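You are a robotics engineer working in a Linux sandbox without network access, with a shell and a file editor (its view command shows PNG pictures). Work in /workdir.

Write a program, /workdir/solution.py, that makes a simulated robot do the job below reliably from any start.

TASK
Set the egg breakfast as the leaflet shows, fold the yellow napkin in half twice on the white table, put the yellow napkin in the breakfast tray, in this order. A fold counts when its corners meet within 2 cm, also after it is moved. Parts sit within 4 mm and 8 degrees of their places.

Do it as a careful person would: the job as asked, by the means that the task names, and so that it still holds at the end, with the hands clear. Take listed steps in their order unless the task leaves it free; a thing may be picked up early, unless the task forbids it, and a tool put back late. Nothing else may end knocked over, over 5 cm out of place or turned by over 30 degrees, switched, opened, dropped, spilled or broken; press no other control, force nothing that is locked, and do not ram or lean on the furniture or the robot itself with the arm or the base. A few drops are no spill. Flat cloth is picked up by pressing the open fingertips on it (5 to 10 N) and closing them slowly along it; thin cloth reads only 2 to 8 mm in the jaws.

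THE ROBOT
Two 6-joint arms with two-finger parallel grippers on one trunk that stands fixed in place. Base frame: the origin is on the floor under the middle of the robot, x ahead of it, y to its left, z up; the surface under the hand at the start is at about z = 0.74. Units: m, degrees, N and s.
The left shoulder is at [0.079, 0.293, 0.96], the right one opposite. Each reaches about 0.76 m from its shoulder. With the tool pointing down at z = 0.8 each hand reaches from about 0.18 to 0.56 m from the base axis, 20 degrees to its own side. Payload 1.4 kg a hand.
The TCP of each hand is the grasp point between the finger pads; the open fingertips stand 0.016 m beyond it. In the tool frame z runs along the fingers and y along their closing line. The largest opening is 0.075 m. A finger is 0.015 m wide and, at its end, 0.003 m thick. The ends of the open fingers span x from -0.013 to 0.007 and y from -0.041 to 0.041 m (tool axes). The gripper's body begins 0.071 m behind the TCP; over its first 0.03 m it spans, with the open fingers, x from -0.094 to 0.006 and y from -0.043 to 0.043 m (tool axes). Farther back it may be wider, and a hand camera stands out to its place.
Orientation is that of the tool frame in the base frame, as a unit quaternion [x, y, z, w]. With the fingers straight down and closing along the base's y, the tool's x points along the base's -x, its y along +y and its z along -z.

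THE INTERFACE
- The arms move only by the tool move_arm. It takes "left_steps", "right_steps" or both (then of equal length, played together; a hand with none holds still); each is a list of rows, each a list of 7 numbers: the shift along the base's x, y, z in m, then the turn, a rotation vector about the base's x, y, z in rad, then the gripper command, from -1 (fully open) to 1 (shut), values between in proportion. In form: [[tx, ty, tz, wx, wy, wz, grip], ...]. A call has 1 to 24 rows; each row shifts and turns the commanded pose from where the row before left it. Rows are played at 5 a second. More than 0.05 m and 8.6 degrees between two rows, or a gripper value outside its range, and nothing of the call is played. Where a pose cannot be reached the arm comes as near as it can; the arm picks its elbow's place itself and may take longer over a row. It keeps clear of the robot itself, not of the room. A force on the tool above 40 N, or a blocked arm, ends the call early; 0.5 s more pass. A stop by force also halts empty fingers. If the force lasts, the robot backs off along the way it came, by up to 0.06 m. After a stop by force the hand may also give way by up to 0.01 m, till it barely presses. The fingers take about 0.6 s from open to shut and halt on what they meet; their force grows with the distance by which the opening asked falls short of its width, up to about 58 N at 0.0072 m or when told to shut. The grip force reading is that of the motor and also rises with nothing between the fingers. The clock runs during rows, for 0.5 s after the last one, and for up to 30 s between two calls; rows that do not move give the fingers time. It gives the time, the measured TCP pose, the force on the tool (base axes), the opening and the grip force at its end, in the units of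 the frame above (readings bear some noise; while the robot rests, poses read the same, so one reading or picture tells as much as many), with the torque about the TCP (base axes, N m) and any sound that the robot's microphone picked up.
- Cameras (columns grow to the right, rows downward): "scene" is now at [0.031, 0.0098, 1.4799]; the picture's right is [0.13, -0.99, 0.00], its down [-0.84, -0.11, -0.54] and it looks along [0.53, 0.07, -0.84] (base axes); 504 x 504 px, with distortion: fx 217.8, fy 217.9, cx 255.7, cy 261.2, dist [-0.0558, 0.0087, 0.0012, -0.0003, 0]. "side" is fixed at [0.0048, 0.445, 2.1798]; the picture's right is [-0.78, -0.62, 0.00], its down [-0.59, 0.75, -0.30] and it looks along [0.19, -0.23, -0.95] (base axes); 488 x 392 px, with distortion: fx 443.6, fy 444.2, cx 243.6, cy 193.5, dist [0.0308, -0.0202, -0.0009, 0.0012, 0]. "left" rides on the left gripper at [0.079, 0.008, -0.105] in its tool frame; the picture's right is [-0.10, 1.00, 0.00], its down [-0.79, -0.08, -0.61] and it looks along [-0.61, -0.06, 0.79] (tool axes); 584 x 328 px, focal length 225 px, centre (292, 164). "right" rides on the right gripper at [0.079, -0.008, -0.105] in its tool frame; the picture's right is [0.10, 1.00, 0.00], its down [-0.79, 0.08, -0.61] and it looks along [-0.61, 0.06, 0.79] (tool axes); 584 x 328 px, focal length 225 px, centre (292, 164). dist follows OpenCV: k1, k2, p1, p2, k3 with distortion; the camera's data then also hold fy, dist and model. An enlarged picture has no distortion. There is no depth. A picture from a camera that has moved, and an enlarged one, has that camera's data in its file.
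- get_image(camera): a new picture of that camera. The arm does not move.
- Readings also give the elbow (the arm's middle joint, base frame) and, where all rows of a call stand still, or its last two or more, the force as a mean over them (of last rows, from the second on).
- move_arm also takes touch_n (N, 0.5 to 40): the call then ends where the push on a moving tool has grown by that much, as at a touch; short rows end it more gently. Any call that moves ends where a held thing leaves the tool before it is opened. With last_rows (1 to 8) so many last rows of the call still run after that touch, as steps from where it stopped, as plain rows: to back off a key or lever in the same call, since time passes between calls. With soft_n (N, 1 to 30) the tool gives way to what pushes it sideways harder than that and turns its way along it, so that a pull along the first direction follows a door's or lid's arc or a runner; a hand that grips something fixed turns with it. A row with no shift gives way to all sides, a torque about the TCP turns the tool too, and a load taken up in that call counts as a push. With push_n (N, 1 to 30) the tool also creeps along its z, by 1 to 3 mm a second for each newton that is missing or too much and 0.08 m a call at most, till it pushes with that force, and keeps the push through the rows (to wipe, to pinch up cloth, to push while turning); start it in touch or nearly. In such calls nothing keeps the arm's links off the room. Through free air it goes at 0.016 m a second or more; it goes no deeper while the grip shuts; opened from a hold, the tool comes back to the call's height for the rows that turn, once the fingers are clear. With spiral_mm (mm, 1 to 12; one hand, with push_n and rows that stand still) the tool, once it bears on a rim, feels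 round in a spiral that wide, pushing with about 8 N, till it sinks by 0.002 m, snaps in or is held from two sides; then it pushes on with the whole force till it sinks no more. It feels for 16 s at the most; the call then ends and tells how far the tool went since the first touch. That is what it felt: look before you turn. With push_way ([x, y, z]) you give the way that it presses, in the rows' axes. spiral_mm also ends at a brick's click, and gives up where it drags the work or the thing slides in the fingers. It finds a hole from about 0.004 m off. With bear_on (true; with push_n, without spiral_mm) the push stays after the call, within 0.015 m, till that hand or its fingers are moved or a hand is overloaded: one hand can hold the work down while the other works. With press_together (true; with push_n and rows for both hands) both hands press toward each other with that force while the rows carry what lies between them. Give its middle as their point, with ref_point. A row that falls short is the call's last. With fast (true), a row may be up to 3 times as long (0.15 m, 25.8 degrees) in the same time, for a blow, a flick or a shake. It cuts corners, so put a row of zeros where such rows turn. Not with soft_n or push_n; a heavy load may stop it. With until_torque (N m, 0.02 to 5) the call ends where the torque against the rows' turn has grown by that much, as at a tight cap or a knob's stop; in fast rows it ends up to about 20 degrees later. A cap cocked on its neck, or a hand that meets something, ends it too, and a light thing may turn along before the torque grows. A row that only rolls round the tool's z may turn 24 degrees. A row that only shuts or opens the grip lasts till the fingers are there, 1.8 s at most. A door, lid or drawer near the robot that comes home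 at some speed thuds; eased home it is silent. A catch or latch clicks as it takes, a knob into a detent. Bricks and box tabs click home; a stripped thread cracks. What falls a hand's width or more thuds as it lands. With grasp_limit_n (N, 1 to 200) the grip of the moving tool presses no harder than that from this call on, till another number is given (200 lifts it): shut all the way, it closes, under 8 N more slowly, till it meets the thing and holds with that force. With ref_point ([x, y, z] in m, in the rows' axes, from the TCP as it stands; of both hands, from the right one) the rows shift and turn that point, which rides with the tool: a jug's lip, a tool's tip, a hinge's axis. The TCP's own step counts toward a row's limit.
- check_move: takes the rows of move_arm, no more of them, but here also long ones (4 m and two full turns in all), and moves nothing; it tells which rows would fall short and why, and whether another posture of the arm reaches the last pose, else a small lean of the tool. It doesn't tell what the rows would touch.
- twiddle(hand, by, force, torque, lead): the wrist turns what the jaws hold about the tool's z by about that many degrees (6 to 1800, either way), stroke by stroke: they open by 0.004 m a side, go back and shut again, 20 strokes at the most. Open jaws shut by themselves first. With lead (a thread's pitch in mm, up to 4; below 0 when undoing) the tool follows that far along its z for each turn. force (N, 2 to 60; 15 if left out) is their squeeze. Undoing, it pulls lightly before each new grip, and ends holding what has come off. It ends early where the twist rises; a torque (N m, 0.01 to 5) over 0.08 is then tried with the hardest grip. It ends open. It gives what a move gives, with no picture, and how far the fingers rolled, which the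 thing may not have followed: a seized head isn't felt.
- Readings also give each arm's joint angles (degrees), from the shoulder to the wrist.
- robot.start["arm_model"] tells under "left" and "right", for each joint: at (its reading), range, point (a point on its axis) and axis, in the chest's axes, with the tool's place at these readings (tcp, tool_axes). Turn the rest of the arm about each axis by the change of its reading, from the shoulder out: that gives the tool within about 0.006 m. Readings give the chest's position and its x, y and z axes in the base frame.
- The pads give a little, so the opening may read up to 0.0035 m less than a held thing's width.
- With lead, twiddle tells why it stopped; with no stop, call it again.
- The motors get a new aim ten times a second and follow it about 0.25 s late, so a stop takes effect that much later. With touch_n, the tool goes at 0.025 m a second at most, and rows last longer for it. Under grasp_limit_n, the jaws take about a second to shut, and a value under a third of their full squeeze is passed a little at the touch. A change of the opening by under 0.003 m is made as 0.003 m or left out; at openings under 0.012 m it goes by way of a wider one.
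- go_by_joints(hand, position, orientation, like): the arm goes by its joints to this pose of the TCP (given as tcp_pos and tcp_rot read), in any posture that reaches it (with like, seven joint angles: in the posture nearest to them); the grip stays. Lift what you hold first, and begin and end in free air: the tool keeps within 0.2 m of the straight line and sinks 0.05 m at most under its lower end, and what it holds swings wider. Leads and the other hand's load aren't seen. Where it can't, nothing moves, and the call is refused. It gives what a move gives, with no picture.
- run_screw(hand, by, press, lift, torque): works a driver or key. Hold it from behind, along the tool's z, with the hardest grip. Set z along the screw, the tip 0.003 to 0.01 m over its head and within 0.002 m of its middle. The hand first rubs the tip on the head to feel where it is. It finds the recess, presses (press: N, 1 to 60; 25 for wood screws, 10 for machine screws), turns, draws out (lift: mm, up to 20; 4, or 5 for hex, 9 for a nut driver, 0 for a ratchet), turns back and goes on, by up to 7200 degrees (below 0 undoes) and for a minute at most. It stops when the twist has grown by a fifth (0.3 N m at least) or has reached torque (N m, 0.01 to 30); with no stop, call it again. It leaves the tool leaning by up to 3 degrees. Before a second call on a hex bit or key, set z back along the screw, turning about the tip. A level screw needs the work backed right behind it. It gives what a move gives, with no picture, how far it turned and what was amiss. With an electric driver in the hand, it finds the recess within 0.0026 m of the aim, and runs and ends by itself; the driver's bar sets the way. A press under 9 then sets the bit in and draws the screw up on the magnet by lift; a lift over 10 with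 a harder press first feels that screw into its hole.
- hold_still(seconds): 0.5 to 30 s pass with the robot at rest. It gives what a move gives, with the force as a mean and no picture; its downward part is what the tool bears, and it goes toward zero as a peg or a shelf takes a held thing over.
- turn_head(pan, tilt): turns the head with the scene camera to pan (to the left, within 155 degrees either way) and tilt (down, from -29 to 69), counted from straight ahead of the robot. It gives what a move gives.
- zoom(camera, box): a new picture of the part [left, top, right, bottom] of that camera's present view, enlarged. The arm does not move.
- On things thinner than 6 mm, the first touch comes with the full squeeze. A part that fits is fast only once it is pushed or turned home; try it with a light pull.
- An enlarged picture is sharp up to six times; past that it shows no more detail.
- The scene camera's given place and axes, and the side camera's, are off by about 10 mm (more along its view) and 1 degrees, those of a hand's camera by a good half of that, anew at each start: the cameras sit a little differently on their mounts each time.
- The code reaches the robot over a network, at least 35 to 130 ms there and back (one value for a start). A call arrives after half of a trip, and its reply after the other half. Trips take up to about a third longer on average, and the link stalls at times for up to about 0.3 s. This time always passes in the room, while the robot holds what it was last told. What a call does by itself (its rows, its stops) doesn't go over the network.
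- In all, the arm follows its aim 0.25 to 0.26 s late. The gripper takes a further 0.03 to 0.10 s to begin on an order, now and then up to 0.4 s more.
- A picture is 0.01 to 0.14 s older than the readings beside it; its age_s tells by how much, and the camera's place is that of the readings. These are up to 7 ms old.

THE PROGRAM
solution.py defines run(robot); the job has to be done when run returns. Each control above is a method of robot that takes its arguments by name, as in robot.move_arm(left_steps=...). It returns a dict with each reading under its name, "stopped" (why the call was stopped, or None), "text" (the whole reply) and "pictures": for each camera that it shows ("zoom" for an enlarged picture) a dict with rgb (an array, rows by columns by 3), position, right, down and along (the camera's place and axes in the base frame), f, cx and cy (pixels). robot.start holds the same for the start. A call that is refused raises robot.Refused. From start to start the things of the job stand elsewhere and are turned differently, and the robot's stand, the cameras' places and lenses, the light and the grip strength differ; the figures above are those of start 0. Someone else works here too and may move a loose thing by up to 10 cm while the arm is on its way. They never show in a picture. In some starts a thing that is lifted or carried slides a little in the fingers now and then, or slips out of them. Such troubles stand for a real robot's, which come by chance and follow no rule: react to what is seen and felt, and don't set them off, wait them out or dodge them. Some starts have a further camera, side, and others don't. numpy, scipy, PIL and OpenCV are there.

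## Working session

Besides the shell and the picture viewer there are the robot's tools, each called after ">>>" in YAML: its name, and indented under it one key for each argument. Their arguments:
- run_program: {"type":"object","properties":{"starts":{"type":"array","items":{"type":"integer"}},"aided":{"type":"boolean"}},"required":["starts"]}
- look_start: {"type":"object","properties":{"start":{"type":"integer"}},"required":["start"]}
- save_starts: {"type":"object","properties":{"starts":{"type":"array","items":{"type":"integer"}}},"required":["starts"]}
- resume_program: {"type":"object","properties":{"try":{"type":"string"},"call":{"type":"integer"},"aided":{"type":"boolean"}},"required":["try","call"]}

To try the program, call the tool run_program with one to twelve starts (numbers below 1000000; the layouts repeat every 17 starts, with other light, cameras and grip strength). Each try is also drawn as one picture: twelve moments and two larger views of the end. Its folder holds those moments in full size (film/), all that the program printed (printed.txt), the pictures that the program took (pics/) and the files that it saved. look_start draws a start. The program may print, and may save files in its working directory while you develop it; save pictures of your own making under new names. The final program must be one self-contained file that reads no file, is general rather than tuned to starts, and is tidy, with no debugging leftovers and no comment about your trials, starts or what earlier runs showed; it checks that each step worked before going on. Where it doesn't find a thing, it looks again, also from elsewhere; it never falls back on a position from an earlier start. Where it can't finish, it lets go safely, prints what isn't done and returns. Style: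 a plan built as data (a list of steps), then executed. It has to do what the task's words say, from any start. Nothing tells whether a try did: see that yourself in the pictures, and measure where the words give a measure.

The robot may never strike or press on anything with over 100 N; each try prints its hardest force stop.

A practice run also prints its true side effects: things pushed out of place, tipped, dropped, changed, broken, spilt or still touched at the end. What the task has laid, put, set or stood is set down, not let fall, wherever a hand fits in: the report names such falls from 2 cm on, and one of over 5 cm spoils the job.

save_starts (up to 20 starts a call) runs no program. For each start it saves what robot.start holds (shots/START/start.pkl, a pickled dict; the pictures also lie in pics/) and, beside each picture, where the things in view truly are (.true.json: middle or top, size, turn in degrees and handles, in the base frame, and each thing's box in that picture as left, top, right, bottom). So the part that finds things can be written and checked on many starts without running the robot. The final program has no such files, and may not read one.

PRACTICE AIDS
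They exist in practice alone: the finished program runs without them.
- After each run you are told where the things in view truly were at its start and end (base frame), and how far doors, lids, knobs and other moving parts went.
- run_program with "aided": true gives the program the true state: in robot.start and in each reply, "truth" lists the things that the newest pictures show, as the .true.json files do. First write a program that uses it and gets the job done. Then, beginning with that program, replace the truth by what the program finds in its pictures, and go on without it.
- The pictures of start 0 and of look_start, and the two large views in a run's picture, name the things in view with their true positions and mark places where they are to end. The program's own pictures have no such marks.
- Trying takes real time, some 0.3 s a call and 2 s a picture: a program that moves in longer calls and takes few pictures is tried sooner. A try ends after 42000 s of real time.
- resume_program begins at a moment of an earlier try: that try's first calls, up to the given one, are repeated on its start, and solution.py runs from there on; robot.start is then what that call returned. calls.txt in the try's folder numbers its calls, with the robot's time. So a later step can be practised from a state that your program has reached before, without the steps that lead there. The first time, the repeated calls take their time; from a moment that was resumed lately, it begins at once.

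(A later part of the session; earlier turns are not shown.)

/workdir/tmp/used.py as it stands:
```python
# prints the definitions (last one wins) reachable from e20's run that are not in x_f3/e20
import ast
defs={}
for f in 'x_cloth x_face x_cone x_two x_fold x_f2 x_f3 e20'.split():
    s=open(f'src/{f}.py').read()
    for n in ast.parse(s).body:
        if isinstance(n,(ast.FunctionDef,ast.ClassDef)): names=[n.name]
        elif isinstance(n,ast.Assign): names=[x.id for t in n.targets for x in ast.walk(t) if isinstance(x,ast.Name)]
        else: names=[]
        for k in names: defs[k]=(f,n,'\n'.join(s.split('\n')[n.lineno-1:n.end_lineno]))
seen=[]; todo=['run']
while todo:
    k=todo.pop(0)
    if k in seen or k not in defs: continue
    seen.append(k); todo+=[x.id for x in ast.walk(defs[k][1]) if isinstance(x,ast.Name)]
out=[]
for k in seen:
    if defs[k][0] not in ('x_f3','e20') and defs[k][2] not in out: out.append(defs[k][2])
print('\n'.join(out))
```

```bash
cd /workdir && cat src/e20.py src/x_f3.py; python3 tmp/used.py
```

```text
@recorded
def run(robot):
    n=[1,3,4,5,6,9,10,13,14,16,0,2,7,8,11,12,15].index(layout(robot))
    off=np.array([(.17,.13,.25),(.15,.11,.27)][n%2]); s0,pitch=.042,36; tension=.002; apex=[.172,.182][n//3%2]; flip=145; apex2=[.175,.188][n//2%2]; hp=[45,60,30][n//2%3]; t1=[.7,1.,1.3][n%3]; t2=[1.,1.3,.7][n//4%3]; mid=[.055,.067][n%2]; patting=n%4==0
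    robot.say('variant',off,'apex',apex,apex2,'tight',t1,t2,'mid',mid,'hp',hp,patting); c=prepare(robot); leaflet(c); L,R=c.body.arms; fake=[corners(robot)]; now=lambda:fake[0] if FAKE else corners(robot); T1=2*MM
    robot.data=[]; look=c.belief.look
    def keep(*k):
        p=look(*k)
        if p: robot.data.append(dict(call=len(robot.log)-1,camera=p.pose,arms=[a.pose for a in (L,R)],gaps=[a.gap for a in (L,R)],K=corners(robot),x=c.belief.x.copy()))
        return p
    c.belief.look=keep
    def moved(p,q): fake[0]=moved_by(fake[0],p,q) if norm(fake[0][0]-fake[0][2])>.4 else fake[0]+q-p
    c.moved=moved
    def axes(K): return unit(flatv(K[2]-K[3]+K[1]-K[0])),unit(flatv(K[1]-K[2]+K[0]-K[3]))
    c.park(L); c.shots('start'); K=now(); width,length=norm(K[2]-K[3]),norm(K[1]-K[2]); e,f=axes(K); xs=.345 if c.left<.38 else .325
    gap=(np.abs(apply(inv(c.belief.tray),K[0]+np.linspace(0,1,30)[:,None]*(K[3]-K[0]))[:,:2])-TRAY.HALF).max(1).min()
    if gap<3*MM:
        free_napkin(c,K,.018-gap); c.belief.put_tray(true_pose(robot.truth['breakfast tray'][0]),1*MM,.3*DEG); K=now(); e,f=axes(K)
    def spot(): K=now(); e,f=axes(K); return K[2]+.06*f-.052*e
    p=spot(); N=moved_by(K,p,p+(c.left+.031-K[2,1])*Y)
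    if N[2,0]<xs-.006 or N[3,0]<.31 or abs(heading(axes(N)[1])+3*DEG)>7*DEG:
        Q=np.c_[K[[2,3,0,1],:2],np.full(4,TABLE)]; spots=[Q[0]-s*e+t*f for s in np.arange(.035,width-.03,.025) for t in np.arange(.035,length-.03,.025)]
        J,path,w,b=plan2(c,Q,np.array([max(xs,min(K[2,0],.36)),c.left-.012,TABLE]),wrap(4*DEG-heading(f)),spots); robot.say('plan',f'J{J:.1f} turn {w/DEG:.0f} bulge {b}',mm(path[0]-Q[0]),mm(path[-1]-path[0]))
        haul3(c,L,path,T1); fake[0]=apply(pose(path[-1],rot(w*Z))@pose(-path[0]),K); c.shots('brought'); K=now()
    for attempt in range(2):
        present(c,L,spot,lambda:now()[2],T1,.030,.021,gain=1.12); K=now()
        if attempt==0:
            T=solve(c,R,flatv(K[3])+[.035,.04,TABLE+T1],flat(40,pitch+10,0),(10,10,8),also=[lambda T:(shifted(T,.05*Z),4*MM)])
            c.travel({R:shifted(T,.05*Z)},{R:0.}); low=shifted(T,.028*Z); c.body.move({R:R.line(low,.07)},rest=1); c.body.settle({R:low},1.5*MM,2); touch(c,R,T,Z,TABLE+T1,3.5); lift_off(c,R,T[:3,:3],.07); K=now()
        if side_grip2(c,L,K[2,0]+.021,True): break
        back_out(c,L,[.03*Y+.01*Z,.04*Y+.07*Z])
    else: return
    K=now(); G=apply(L.pose,END); e,f=axes(K); d=norm(K[2]-G); D=unit(flatv(K[2]-G))*d; L.inset,L.tail=D@e,-D@f; robot.say('L holds',mm(K[2]-G))
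    goal=np.r_[K[3,:2],TABLE]+unit(off)*(width-L.inset)
    glide(c,[{L:(G+[s,s,h]*(goal-G),flat(-48,27+28*h))} for s,h in ((.06,.25),(.4,.7),(1,1))],.09,'sail',rest=2); c.shots('sail')
    way=heading(off)/DEG+3
    for s in (s0,s0+.018):
        K3=now()[3]; rise=unit(off); P=K3+np.array([.010,.036,.038])*(K3[2]<TABLE+.012)*.045/.055+rise*(s-.045*(K3[2]<TABLE+.012))
        if straddle(c,R,P,way,pitch,.022): break
        back_out(c,R,[-.05*R.target[:3,2]],.07)
    else: return
    K3=now()[3]; D=(K3-apply(R.pose,END))@R.pose[:3,:3]; robot.say('R holds (tool)',mm(D)); c.shots('both'); R.tail=.02; R.inset=np.sqrt(max(norm(D)**2-.02**2,.02**2)) if not FAKE else s
    nu=np.arcsin(unit(apply(L.target,END)-apply(R.target,END))@R.target[:3,2])/DEG+4
    O=np.array([.365,c.left-.2]); hfold5(c,now,O,width,length,tension,apex,4 if c.left>.44 else 0,nu,t1); c.shots('FOLD 1')
    fake[0]=np.r_[O,TABLE]+np.array([[0,-.175,0],[0,.175,0],[0,.175,0],[0,-.175,0]]); K=now()
    if max(norm(K[1]-K[2]),norm(K[0]-K[3]))>.06: c.park(L); c.shots('end'); return
    def strip(): K=now(); e=unit(flatv(K[1]+K[2]-K[0]-K[3])); return K,e,np.cross(e,Z)
    def spot(): K,e,f=strip(); return K[[1,2]].mean(0)+.07*f-.05*e
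    def point(): K,e,f=strip(); A=K[[1,2]].mean(0); return A+mid*f+.6*abs((K[1]-K[2])@e)/2*e
    for attempt in range(2):
        present(c,L,spot,point,2*T1,.029,0); K=now()
        if side_grip2(c,L,point()[0],False): break
        back_out(c,L,[.03*Y+.01*Z,.04*Y+.07*Z])
    else: return
    K,e,f=strip(); fold_over3(c,L,now,flip,apex2,K,apply(L.pose,END),t2); c.shots('gone'); fake[0]=K[[0,0,0,0]]; K=now(); S=K.mean(0); d=unit(e+f)
    if max(norm(k-S) for k in K)>.05: c.park(L); c.shots('end'); return
    if patting: pat(c,L,S,-d,4*T1)
    c.park(L); c.shots('FOLD 2'); K=now(); S=flatv(K.mean(0))+TABLE*Z; size=.17
    P=S+.07*f+.1*e; w=wrap(-65*DEG-heading(d)); S2=P+rot(w*Z)@(S-P); by=np.array([np.clip(xs+.03-S2[0],-.04,.04),min(.1,c.left-.035-S2[1]),0]); robot.say('expect',mm(S2+by))
    twirl(c,L,P,w,by,4*T1); fake[0]=apply(pose(P+by,rot(w*Z))@pose(-P),K); c.park(L); c.shots('turned'); d=rot(w*Z)@d
    if norm(flatv(now().mean(0)-S2-by))>.06: return
    def point(): K=now(); return K.mean(0)+.6*(K[:,1].max()-K[:,1].mean())*Y
    for attempt in range(2):
        present(c,L,lambda:now().mean(0)+.062*d,point,4*T1,.033,0,pitch=40); S=now().mean(0)
        if side_grip2(c,L,S[0]+.022*d[0]/-d[1],False): break
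        back_out(c,L,[.03*Y+.01*Z,.04*Y+.07*Z])
    else: return
    carry3(c,L,d,norm(now().mean(0)-apply(L.pose,END)),size,hp,[0,.015][n%2])
def free_napkin(c,K,by):
    L,R=c.body.arms; body=c.body; tray=c.belief.tray; out=tray[:3,0]*np.sign(tray[1,0]); f=np.cross(out,Z); P=tray[:3,3]+(TRAY.HALF[0]-TRAY.WALL/2)*out-.01*f+.011*Z
    T=solve(c,R,P,pointing(heading(f),20*DEG),(5,40,2),.035,also=[lambda T:(shifted(T,.06*Z),.035)],room=2*MM); why=R.why
    c.travel({R:shifted(T,.06*Z)},{R:.035}); low=shifted(T,.025*Z); body.move({R:R.line(low,.07)},rest=1); body.settle({R:low},1*MM,2); eyes(c,[R],0)
    body.move({R:R.line(T,.05)},rest=1); body.grip(R,0,4); body.grip(R,0,2); body.robot.say('rim',why,st(R)); eyes(c,[R],0)
    U=nudge(np.r_[0,0,0,.015/.24*f],tray[:3,3]-TRAY.HALF[0]*out)@T
    R.push=2*Z; body.move({R:R.line(U,.04)},rest=2,free=False); body.robot.say('raised',st(R)); c.shots('raised'); body.robot.say(body.robot.truth['breakfast tray'][0]); eyes(c,[R],0)
    p=K.mean(0)+.11*Y; haul3(c,L,np.array([p,p+by*Y]),2*MM); c.moved(p,p+by*Y); c.shots('freed')
    R.push=np.zeros(3); body.move({R:R.line(T,.04)},rest=1,free=False); body.grip(R,.035,3); body.move({R:R.line(shifted(T,.06*Z),.07)},free=False); c.park(L,R); c.shots('lowered'); body.robot.say(body.robot.truth['breakfast tray'][0])
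def hfold5(c,now,O,width,length,tension,apex,way,nu,tight):
    L,R=arms=c.body.arms; robot=c.body.robot; tail=(L.tail+R.tail)/2; half={a:width/2-a.inset+tension/2 for a in arms}; hang=length-tail; h=length/2; f=level(way*DEG); n=np.cross(Z,f); W=rot(way*DEG*Z)
    P0={a:apply(a.target,END) for a in arms}; L0=L.target; O=np.r_[O[:2],TABLE]; u0=unit(P0[L]-P0[R]); span=half[L]+half[R]; soft={L:(15,20,25),R:(45,6,20)}
    robot.say('holds',[(mm(a.inset),mm(a.tail)) for a in arms],'span',mm(span),mm(norm(P0[L]-P0[R])),'nu',round(np.arcsin(u0@R.target[:3,2])/DEG))
    def key(s,z,flip,flipR,by={}):
        return {a:(O+s*f+z*Z+a.sign*half[a]*n+(a.tail-tail)*(rot(flip*DEG*n)@f)+by.get(a,0),W@(rot(.45*flip*DEG*Y)@flat(-48,27) if a is L else rot(flipR*DEG*Y)@flat(nu,0)),soft[a]) for a in arms}
    back=.045 if c.left>.44 else .065; top=key(-back,hang+.02,80,25); M0=(P0[L]+P0[R])/2; M1=(top[L][0]+top[R][0])/2; turn=np.cross(u0,n); turn=unit(turn)*np.arccos(u0@n)
    def mix(m,k):
        u=rot(m*turn)@u0; M=M0+[m*k,m,k]*(M1-M0); d=(norm(P0[L]-P0[R])*(1-m)+span*m-.006)/2
        return {L:(M+d*u,blend(L0,pose(rotation=top[L][1]),m)[:3,:3],soft[L]),R:(M-d*u,edge_frame(u)@rot((90-65*m)*DEG*Y)@flat(nu,0),soft[R])}
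    glide2(c,[mix(.12,.16),mix(.35,.42),mix(.6,.68),mix(.82,.88),top],.11,'hung',rest=3); c.shots('hung'); eyes(c,arms,0)
    if min(a.gap for a in arms)<.3*MM: raise Trouble('lost')
    glide2(c,[key(.01-back,hang-.005,80,25),key(.085-back,hang-.04,90,25),key(.125,hang-.075,90,20)],.08,'drawn'); c.shots('drawn')
    glide2(c,[key(.165,.22,90,18),key(h+.015,apex,90,15)],.08,'laid half'); c.shots('laid half'); eyes(c,arms,0)
    def aim():
        K=now(); lower={L:K[1],R:K[0]}; by={a:np.clip(flatv(lower[a]-O-a.sign*width/2*n),-.06,.06)*(not FAKE) for a in arms}; mean=(by[L]+by[R])/2
        return {a:by[a]+((mean-by[a])@n)*n for a in arms}
    d=lambda old,new:tail+(old+tight*(new-old))*MM
    by=aim(); glide2(c,[key(d(135,115),apex-.01,80,15,by),key(d(78,52),.115,55,20,by),key(d(38,21),.07,30,28,by)],.07,'came back',rest=1); c.shots('came back'); eyes(c,arms,0)
    K=now(); robot.say('by',[mm(v[:2]) for v in by.values()],[mm(v[:2]) for v in aim().values()],'tails',[mm(laid_flat(a,K[j])-flatv(apply(a.pose,END)))[:2] for a,j in ((L,2),(R,3))]); by=aim()
    glide2(c,[key(d(17,6),.04,10,36,by),key(tail-.003,.021,0,40,by),key(tail-.007,.012,0,40,by)],.05,'placed',rest=1); c.shots('placed'); eyes(c,arms,0)
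    release(c,R,up=.014); c.shots('R gone'); release(c,L); c.shots('L gone'); c.park(L,R)
def fold_over3(c,a,now,flip,apex,K,G,tight):
    robot=c.body.robot; A,B=K[[1,2]].mean(0),K[[0,3]].mean(0); e=unit(flatv(A-B)); f=np.cross(e,Z); G=flatv(G)+TABLE*Z
    alongside,bite=(G-A)@f,np.hypot((A-G)@e,(A-G)[2]); target=lambda:flatv(now()[[0,3]].mean(0)+(alongside-.003)*f+bite*e)+TABLE*Z; E=target(); S=norm(G-B); ua=.5+(apex-(S-.168))/norm(E-G)
    robot.say('fold over: along',mm(alongside),'bite',mm(bite),'yaw',round(heading(f)/DEG),'S',mm(S),'ua',round(ua,2))
    key=lambda u,z,s,by=0:{a:(G+u*(E-G)+z*Z+by,rot((36+s*(flip-36))*DEG*f)@flat(-45,0),(15,20,25))}; u=lambda old,new:1-(old+tight*(new-old))*MM/norm(E-G)
    glide2(c,[key(.03,.04,.1),key(.22,.115,.3),key(ua,apex,.55)],.09,'top'); c.shots('top')
    glide2(c,[key(u(105,85),.16,.68),key(u(72,45),.125,.8),key(u(36,15),.075,.95)],.08,'over',rest=1); c.shots('over'); eyes(c,[a],0)
    by=target()-E; glide2(c,[key(u(14,2),.042,1,by)],.06,'nearly',rest=1); c.shots('nearly'); eyes(c,[a],0); by2=target()-E; robot.say('by',mm(by[:2]),mm(by2[:2])); by=by2
    glide2(c,[key(1.01,.026,1,by),key(1.015,.016,1,by)],.04,'placed',rest=1); c.shots('placed'); eyes(c,[a],0)
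    T=a.target; c.body.move({a:[T]*3},{a:[.014]},free=False); P=apply(T,END); out=unit(-e-.35*f)
    glide(c,[{a:(P+b,T[:3,:3])} for b in (.005*Z+.01*out,.007*Z+.036*out,.045*out+.06*Z)],.05,'let go',give=(15,15,15),opening=.014)
def twirl(c,a,P,angle,by,thick,wide=.06,force=6):
    body=c.body; P=np.r_[P[:2],TABLE+thick]; best=None; way=[(0,0),(.33,0),(.67,0),(1,0),(1,.5),(1,1)]
    for end in (-80,-65,-95,-50):
        keys=[]; J=((end+85)/25)**2; whys=[]
        for t,s in way:
            T=solve(c,a,P+s*by,pointing(end*DEG-angle*(1-t)),(1,25,1),wide,start=None,also=[lambda T:(shifted(T,.05*Z),wide)]*(t==0 or s==1),room=12*MM); J+=float(a.why.split('J')[1][:-1]); keys.append(T); whys.append(a.why[a.why.index('x'):-1])
        if best is None or J<best[0]: best=J,keys,end,whys
        if J<3: break
    J,keys,end,whys=best; A=keys[0]; body.robot.say('twirl',round(angle/DEG),end,whys)
    c.travel({a:shifted(A,.06*Z)},{a:wide}); low=shifted(A,.026*Z); body.move({a:a.line(low,.07)},rest=1); body.settle({a:low},1.5*MM,2)
    touch(c,a,A,Z,TABLE+thick); aims=[]; last=apply(A,END)
    for T in along({a:keys},.075)[a]:
        p=apply(T,END); step=flatv(p-last); last=p; a.push=-force*Z+.25*force*unit(step)*(norm(step)>MM); aims.append(a.aim_at(against(T,wide,Z,TABLE+thick)))
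    body.play({a:aims+aims[-1:]*2}); body.robot.say('twirled',st(a),mm(a.pose[:3,3]-keys[-1][:3,3]),(rotvec(a.pose@inv(keys[-1]))/DEG).round(1)); eyes(c,[a],0); lift_off(c,a,keys[-1][:3,:3])
def moved(ks,by): return {a:k+np.r_[by,0,0,0] for a,k in ks.items()}
def prepare(robot,sides=('left','right')):
    c=setup(robot,sides); virtual(c); top=robot.truth['white table'][0]['top']; c.near,c.left=top[0]-.34,top[1]+.7
    view=box(c.near-.02,c.near+.44,c.left-.44,c.left+.06,TABLE,TABLE+.05)
    def shots(label): c.belief.look(None,view); robot.say('   ',label,k3(robot),offs(corners(robot)),robot.truth['yellow napkin'][0].get('top_z'))
    c.shots=shots; return c
def leaflet(c):
    robot=c.body.robot; t=robot.truth.get('leaflet')
    c.things.append(Thing(Board(),true_pose(t[0]) if t else pose([c.near+.53,c.left-.47,TABLE],rot(-90*DEG*Z))))
def moved_by(Q,p,q):
    centre=Q.mean(0); path=p+np.linspace(0,1,12)[:,None]*(q-p); w=trail(centre,.135,path)[-1]
    return apply(pose(q,rot(w*Z))@pose(-p),Q)
END=np.array([1,0,16])*MM
def glide(c,keys,speed,label=None,rest=0,give=(15,20,25),opening=4*MM):
    """keys: a list of {arm:(point,wish)}"""
    last={a:a.target for a in keys[0]}; out={a:[] for a in last}
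    for k in keys:
        for a,(P,R) in k.items():
            last[a]=solve(c,a,P,R,give,opening,start=last[a],other={b:last[b] for b in last if b is not a}); out[a].append(last[a])
    follow(c,out,speed,label,rest)
def carry3(c,a,d0,bite,size,pitch,over):
    """d0: the direction from the held corner to the opposite one"""
    robot=c.body.robot; tray=c.belief.tray; bed=apply(tray,TRAY.BED); T0=a.target; G=apply(T0,END); nu=wrap(heading(T0[:3,2])-heading(d0))/DEG; long=size*2**.5-bite
    h=min((wrap(heading(tray[:3,0])+(45+90*k)*DEG) for k in range(4)),key=lambda h:abs(h+45*DEG)); d=level(h); far=bed+size*.707*d; soft=(40,12,15)
    turned=lambda d,p:rot(heading(d)*Z)@rot(p*DEG*Y)@flat(nu,0); key=lambda s,z,p:{a:(far-s*d+z*Z,turned(d,p),soft)}; up=lambda s,z,p:{a:(G+s*d0+z*Z,turned(d0,p),soft)}
    robot.say('carry: nu',round(nu),'bite',mm(bite),'way',round(h/DEG))
    glide2(c,[up(.005,.04,32),up(.04,.125,42),up(.1,long+.005,pitch),up(.12,long+.05,pitch)],.09,'lifted',rest=2); c.shots('lifted'); eyes(c,[a],0)
    if a.gap<.3*MM: raise Trouble('lost')
    s=.012-over
    while a.margin(put(far-s*d+(long+.03)*Z,flat(heading(far-s*d-a.base)/DEG,12),END))<6*DEG and s<.07: s+=.005
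    robot.say('reach',mm(s))
    glide2(c,[{a:((G+.12*d0+far-s*d)/2*[1,1,0]+(TABLE+long+.055)*Z,turned(d+d0,pitch),soft)},key(s,long+.03,pitch)],.12,'over bed',rest=3); c.shots('over bed')
    glide2(c,[key(s,long-.005,pitch),key(max(s+.025,.05-over),long-.035,pitch),key(.115-over,long-.095,pitch)],.06,'half laid'); c.shots('half laid')
    glide2(c,[key(long-.045-over/2,.07,45),key(long-.012,.034,45),key(long,.018,45)],.06,'laid',rest=1); c.shots('laid'); eyes(c,[a],0)
    T=a.target; c.body.move({a:[jaw(T,o) for o in (.004,.008,.008)]},{a:[.018]},free=False); P=apply(jaw(T,.008),END)
    glide(c,[{a:(P+b,T[:3,:3])} for b in (-.012*d+.006*Z,-.03*d+.016*Z,-.04*d+.07*Z)],.05,'let go',give=(15,15,15),opening=.018)
    c.park(a); c.belief.look(None,apply(tray,box(-.16,.16,-.2,.2,0,.02))); c.shots('IN TRAY'); robot.say('bed',mm(apply(inv(tray),corners(robot))-TRAY.BED).round().tolist(),'tray',robot.truth['breakfast tray'][0]['centre'])
def corners(robot): return np.array(robot.truth['yellow napkin'][0]['own_corners'])
FAKE=False
def plan2(c,Q,goal,turn,spots):
    centre=Q.mean(0); g=np.linspace(.05,.95,10); pts=np.array([Q[0]+s*(Q[1]-Q[0])+t*(Q[3]-Q[0]) for s in g for t in g]); gy=np.linalg.norm(pts-centre,axis=1).mean(); best=None
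    s=np.linspace(0,1,25)[:,None]
    for p in spots:
      for bulge in (0,-.08,.08,-.16,.16):
        w=turn
        for _ in range(2):
            q=goal+rot(w*Z)@(p-Q[0]); path=p+s*(q-p)+4*s*(1-s)*bulge*np.cross(q-p,Z); ws=trail(centre,gy,path); w=ws[-1]
        J=((w-turn)/(4*DEG))**2+(bulge/.12)**2+(max(0,path[:,1].max()-c.left+.015)/.002)**2+(max(0,max(c.near+.02,.265)-path[:,0].min())/.005)**2+(max(0,.07-(p-centre)@unit(q-p))/.05)**2+(max(0,np.linalg.norm(path-[.06,.3,TABLE],axis=1).max()-.5)/.04)**2
        if best is None or J<best[0]: best=J,path,w,bulge
    return best
def haul3(c,a,path,thick,wish=None,give=(25,15,60),force=7):
    body=c.body; path=np.c_[path[:,:2],np.full(len(path),TABLE+thick)]; n=len(path)-1; out=unit(flatv(path[-1]-a.base))
    also=[lambda T:(shifted(T,.06*Z+.012*out),4*MM)]; wish=pointing(heading(path[n//2]-a.base)) if wish is None else wish
    A=solve(c,a,path[0],wish,give,also=also,room=12*MM)
    B=solve(c,a,path[-1],A[:3,:3],(15,15,15),also=also,room=12*MM); why=a.why
    A=solve(c,a,path[0],B[:3,:3],(15,15,15),also=also,room=12*MM); a.why+=why
    c.travel({a:shifted(A,.07*Z)},{a:0.}); low=shifted(A,.024*Z); body.move({a:a.line(low,.07)},rest=1); body.settle({a:low},1.5*MM,2)
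    touch(c,a,A,Z,TABLE+thick); p0=apply(a.pose,END); path=path+flatv(p0-path[0]); way=unit(path[-1]-path[-2]); end=path[-1].copy(); path[-1]+=2*MM*way
    slide2(c,a,path,A,B,TABLE+thick,force)
    body.robot.say('dragged',mm((end-path[0])[:2]),'err',mm(apply(a.pose,END)-end),st(a)); lift_off(c,a,B[:3,:3])
def present(c,a,spot,point,thick,overhang,ahead,h=-47,tol=.004,pitch=32,gain=1.):
    """draws the cloth leftwards until point() overhangs; ends hovering beside it"""
    for k in range(3):
        by=c.left+overhang-point()[1]
        if abs(by)>tol*(k>0 or by<0)+.002*(k==0): p=spot(); by/=gain; haul3(c,a,np.array([p,p+by*Y]),thick,flat(-48,pitch),(15,25,10),4.5); c.moved(p,p+by*Y)
        elif k: break
        K=grip_keys(c,a,point()[0]+ahead,h,.07); c.travel({a:K(1,35)},{a:.07}); c.shots('at edge'); eyes(c,[a],0)
def side_grip2(c,a,x,first,h=-47):
    body=c.body; wide=.07; K=grip_keys(c,a,x,h,wide); why=a.why; low=-24 if first else -40
    body.move(along({a:[a.target,K(1,20),K(1,low),K(.4,low)]},.08),rest=1); body.settle({a:K(.4,low)},2*MM,1); eyes(c,[a],0)
    if first: a.why=why; touch(c,a,K(0,low),Y,c.left,3); a.push=np.zeros(3)
    for clear in (6,11):
        U=against(K(0,low),wide,Y,c.left+clear*MM); up=shifted(U,(6-low)*MM*Z)
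        body.move({a:([U,U] if first or clear>6 else a.line(U,.05)+[U])+a.line(up,.05,start=U)},rest=1,free=False); err=a.pose[:3,3]-up[:3,3]
        if err[2]>-14*MM: break
        body.robot.say('stuck',mm(err))
    else: raise Trouble('stuck')
    eyes(c,[a],0); T=jaw(shifted(up,.002*Z),-wide); shut_on(c,a,T,6); body.robot.say('side grip',why,'err',mm(err),st(a)); c.shots('gripped'); eyes(c,[a],0)
    return .3*MM<a.gap<14*MM
def back_out(c,a,by,opening=.05):
    T=a.target; c.body.grip(a,opening,2); follow(c,{a:[solve(c,a,apply(T,END)+b,T[:3,:3],(15,15,15),opening) for b in by]},.06)
def straddle(c,a,P,h,pitch,depth,wide=.07):
    body=c.body; R=flat(h,pitch,0); axis=R[:,2]
    T=solve(c,a,P+depth*axis,R,(10,10,8),wide,also=[lambda T:(shifted(T,-.05*T[:3,2]),wide)]); why=a.why; S=shifted(T,-.05*T[:3,2])
    if norm(a.target[:3,3]-S[:3,3])<.15: body.move({a:a.line(S,.09)},{a:[wide]},rest=1)
    else: c.travel({a:S},{a:wide})
    body.settle({a:S},1.5*MM,2); eyes(c,[a],0); c.shots('before straddle')
    body.move({a:a.line(T,.05)},rest=1,free=False); eyes(c,[a],0); shut_on(c,a,T,1) if 0 else body.play({a:[a.aim]*6},{a:[.05,.03,.015,0,0,0]})
    body.robot.say('straddled',why,st(a)); eyes(c,[a],0)
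    return .3*MM<a.gap<14*MM
def pat(c,a,S,way,thick):
    P=flatv(S)+(TABLE+thick)*Z; up=-.03*way+.035*Z
    T=solve(c,a,P-.012*way,flat(-48,48),(15,25,10),also=[lambda T:(shifted(T,up+.04*Z),4*MM)],room=12*MM); T=against(T,0,Z,TABLE+thick)
    c.travel({a:shifted(T,up+.03*Z)},{a:0.}); c.body.move(along({a:[a.target,shifted(T,up),shifted(T,.008*Z-.002*way)]},.06),rest=1,free=False)
    aims=[]
    for k in (0,.5,1,1,1): a.push=-4*k*Z; aims.append(a.aim_at(T))
    c.body.play({a:aims}); lift_off(c,a,T[:3,:3])
def flatv(v): return np.r_[v[:2],0]
def solve(c,a,P,R,give,opening=4*MM,spot=END,start=None,other=None,also=(),room=8*MM):
    """give: sd (deg) of turns about the wished tool axes"""
    give=np.array(give)*DEG; P=np.asarray(P,float)
    def parts(T,o=opening): return a.margin(T),a.guard(T),c.clearance(a,T,o,touching=True),c.apart({a:T,**(other or {})},o)
    def cost(x):
        T=put(P,R@rot(x),spot); v=((x/give)**2).sum()
        for U,o in [(T,opening)]+[f(T) for f in also]:
            m,g,k,p=parts(U,o)
            v+=(max(0,7*DEG-m)/(1.5*DEG))**2+(max(0,12*MM-g)/(3*MM))**2+(max(0,room-k)/(2*MM))**2+(max(0,35*MM-p)/(8*MM))**2
        return v
    x=min([np.zeros(3)]+([] if start is None else [rotvec(R.T@start[:3,:3])]),key=cost); best=cost(x); step=12*DEG
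    ways=np.vstack([np.eye(3),-np.eye(3)]+[[[s,t,0],[s,0,t],[0,s,t]] for s in(.7,-.7) for t in(.7,-.7)])
    while step>1*DEG:
        for k,d in enumerate(ways):
            v=cost(x+step*d)
            if v<best-1e-3: x,best=x+step*d,v; ways=np.roll(ways,-k,0); break
        else: step/=2
    T=put(P,R@rot(x),spot); m,g,k,p=parts(T); z=T[:3,2]
    a.why=f'[{a.side[0]} h{heading(z)/DEG:.0f} p{-np.arcsin(z[2])/DEG:.0f} x{(x/DEG).round().astype(int).tolist()} m{m/DEG:.0f} g{g*1e3:.0f} c{k*1e3:.0f} a{p*1e3:.0f} J{best:.0f}]'
    return T
def touch(c,a,T,normal,level_,force=5):
    body=c.body; T=against(T,a.opening,normal,level_)
    for depth in (1,9,17):
        goal=shifted(T,-depth*MM*normal); aims=[a.aim_at(P) for P in a.line(goal,.035)]
        for k in (.33,.66,1,1,1)[3*(depth>1):]: a.push=-k*force*normal; aims.append(a.aim_at(goal))
        body.play({a:aims}); held=(apply(a.pose,END)-apply(a.true(a.goal+a.give(a.goal),a.errors),END))@normal
        if held>4.5*MM or FAKE: break
    else: raise Trouble('no touch')
    miss,sd=(0,0) if FAKE else feel(c.belief,a,lead(a.pose,a.opening,normal),normal,level_)
    body.robot.say('touched',normal,'depth',depth,'held',mm(held),'miss',mm(miss),'sd',mm(sd),a.force,a.why)
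def lift_off(c,a,R,height=.055):
    a.push=np.zeros(3); p=apply(a.pose,END); top=solve(c,a,p+height*Z,R,(15,15,15))
    c.body.move({a:[put(p+z*height*Z,blend(pose(rotation=R),top,z*z)[:3,:3],END) for z in (.02,.08,.2,.45,.8,1)]},free=False)
def flat(h,p,cam=-1,roll=0): return pointing(h*DEG,(90-p)*DEG)@rot((cam*90+roll)*DEG*Z)
def setup(robot,sides):
    c=Cell(robot); body=c.body; b=c.belief
    T=true_pose(robot.truth['breakfast tray'][0]); b.put_tray(T); c.park(*body.arms)
    p=b.look(None,apply(T,box(-.145,.145,-.2,.2,0,.02)))
    b.put_tray(T,1*MM,.4*DEG)
    f=b.see_tray(None,[p],30*MM)
    for a in body.arms[::-1]:
        if a.side in sides:
            c.calibrate(a,VIEWS)
            if a.side=='right': c.park(a)
    return c
def virtual(c):
    for (x,r),sh in zip(TRAY.RINGS,(CUP,SALT,PEPPER,CUP)):
        T=c.belief.tray@pose([x,TRAY.RING_Y,TRAY.FLOOR]); c.things.append(Thing(sh,T))
        if sh is CUP: c.things.append(Thing(BROWN_EGG,shifted(T,.019*Z)))
def k3(robot): return mm(corners(robot)-[0,0,TABLE]).round().astype(int).tolist()
def offs(K): return ' '.join(f'{i}{j}:{mm(K[i]-K[j]).round().astype(int).tolist()}' for i,j in ((0,3),(1,2),(0,1),(3,2)) if norm(K[i]-K[j])<.12)
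class Board:
    def distance(s,p): return np.maximum(outside(p,[-.21,-.0965,0],[.21,.0965,.265]),(-(p[:,1]+.0965)+.27*p[:,2])*.96)
def trail(centre,gyration,path):
    """centre and turn of a sheet that a fingertip draws along the path"""
    r=(path[0]-centre)[:2]; turn=0; out=[]
    for a,b in zip(path,path[1:]):
        u=(b-a)[:2]; w=(r[0]*u[1]-r[1]*u[0])/(gyration**2+r@r); turn+=w
        r=np.array([r[0]*np.cos(w)-r[1]*np.sin(w),r[0]*np.sin(w)+r[1]*np.cos(w)]); out.append(turn)
    return np.array(out)
def follow(c,keys,speed=.08,label=None,rest=0,openings=None):
    paths=along({a:[a.target]+k for a,k in keys.items()},speed)
    m=min(a.margin(T) for a,P in paths.items() for T in P); g=min(a.guard(T) for a,P in paths.items() for T in P)
    r=c.body.move(paths,openings,free=False,rest=rest)
    if label: c.body.robot.say(label,f'm{m/DEG:.0f} g{g*1e3:.0f}',[(st(a),mm(a.pose[:3,3]-paths[a][-1][:3,3]).round().astype(int).tolist(),getattr(a,'why','')) for a in paths])
    if r['stopped']: raise Trouble('stopped')
def glide2(c,keys,speed,label=None,rest=0,opening=4*MM):
    """keys: a list of {arm:(point,wish,give)}"""
    last={a:a.target for a in keys[0]}; out={a:[] for a in last}; whys=[]
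    for k in keys:
        for a,(P,R,give) in k.items():
            last[a]=solve(c,a,P,R,give,opening,start=last[a],other={b:last[b] for b in last if b is not a}); out[a].append(last[a])
            if a.side=='right' or len(k)==1: whys.append(a.why[a.why.index('x'):-1])
    follow(c,out,speed,label,rest); c.body.robot.say('      keys',whys)
def eyes(c,arms,r=.05):
    for a in arms: c.belief.look(a,tips(c,a,r) if r else None)
def release(c,a,wide=.018,back=.034,up=.008):
    T=a.target; c.body.move({a:[jaw(T,o) for o in (wide/2,wide,wide)]},{a:[wide]},free=False); out=-unit(flatv(T[:3,2])); G=apply(jaw(T,wide),END)
    glide(c,[{a:(G+by,T[:3,:3])} for by in (back*out+up*Z,(back+.008)*out+.06*Z)],.05,'let go',give=(15,15,15),opening=wide)
def edge_frame(u): f=unit(np.cross(u,Z)); return np.c_[f,u,np.cross(f,u)]
def laid_flat(a,K):
    G=apply(a.pose,END); return flatv(G)+norm(K-G)*unit(flatv(K-G))
def along(keys,speed,spot=END):
    """keys: {arm:[T...]} starting at the present pose"""
    P={a:np.array([apply(T,spot) for T in k]) for a,k in keys.items()}
    d=np.max([[max(norm(P[a][i+1]-P[a][i]),.14*norm(rotvec(k[i+1]@inv(k[i])))) for i in range(len(k)-1)] for a,k in keys.items()],axis=0)
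    s=np.r_[0,np.cumsum(d+1e-6)]; e=np.interp(eased(s[-1],speed)*s[-1],s,np.arange(len(s))); out={}
    for a,k in keys.items():
        out[a]=[]
        for u in e:
            i=min(int(u),len(k)-2); f=u-i; out[a].append(put(P[a][i]+f*(P[a][i+1]-P[a][i]),blend(k[i],k[i+1],f)[:3,:3],spot))
    return out
def st(arm): return f'z{mm(arm.pose[2,3]-TABLE)} F{arm.force[2]} g{mm(arm.gap)}'
def against(T,gap,normal,level_): return shifted(T,(level_-apply(T,lead(T,gap,normal))@normal)*normal)
def jaw(T,opening): return shifted(T,-down(T)*opening/2)   # same lower finger, opened
def put(P,R,spot): return pose(np.asarray(P,float)-R@spot,R)
def slide2(c,a,path,A,B,level_,force):
    d=np.r_[0,np.cumsum(np.linalg.norm(np.diff(path,axis=0),axis=1))]; u=eased(d[-1],.06); pts=np.array([np.interp(u*d[-1],d,k) for k in path.T]).T; aims=[]; last=path[0]
    for p,s in zip(pts,u):
        a.push=-force*Z+.25*force*unit(flatv(p-last)); last=p; aims.append(a.aim_at(against(put(p,blend(A,B,s)[:3,:3],END),0,Z,level_)))
    c.body.play({a:aims+aims[-1:]*2})
def grip_keys(c,a,x,h,wide):
    tip=np.array([x,c.left+.009,TABLE+.006]); out=np.array([-.03,.05,0])
    T=solve(c,a,tip,flat(h,27),(15,25,10),also=[lambda T,z=z:(jaw(shifted(T,z*Z+out),wide),wide) for z in (-.046,.03)])
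    return lambda o,z:jaw(put(tip*[1,1,0]+o*out+(TABLE+z*MM)*Z,T[:3,:3],END),wide)
def shut_on(c,a,T,rows=7):
    os_=np.linspace(a.opening,0,rows+1)[1:]
    c.body.move({a:[jaw(T,o) for o in os_]},{a:np.r_[a.opening,os_]},rest=3,free=False)
def feel(b,arm,spot,normal,level_):
    joints=b.JOINTS[arm.side]; base=slice(joints.start+9,joints.start+12); b.P[base,base]+=np.outer(normal,normal)*(4*MM)**2
    height=lambda e:apply(arm.true(arm.q,e),spot)@normal; e=b.x[joints]; H=np.zeros(len(b.x)); H[joints]=[(height(e+s)-height(e))/1e-5 for s in 1e-5*np.eye(15)]
    miss=level_-height(e); sd=np.sqrt(H@b.P@H-(4*MM)**2); gain=b.P@H/(H@b.P@H+(.5*MM)**2); b.x+=gain*miss; b.P-=np.outer(gain,H@b.P)
    for a in b.body.arms: a.errors=b.x[b.JOINTS[a.side]].copy()
    return miss,sd
def lead(T,gap,normal):
    P=tip_corners(gap)
    if normal[2]==0: P=P[apply(T,P)[:,2]<apply(T,END)[2]]
    return P[(apply(T,P)@normal).argmin()]
VIEWS=[(0,10,0,.42),(35,10,-15,.38),(-30,25,10,.34)]
def tips(c,a,r=.05): return apply(a.pose,box(-.03,.03,-r,r,-.02,.016))
def down(T): return -np.sign(T[2,1])*T[:3,1]      # towards the lower finger
def tip_corners(gap): return np.array([[x,s*(gap/2+y),z] for x,z in ((6*MM,16*MM),(-5*MM,16*MM),(-13*MM,8*MM)) for y in (0,3*MM) for s in (-1,1)])
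```

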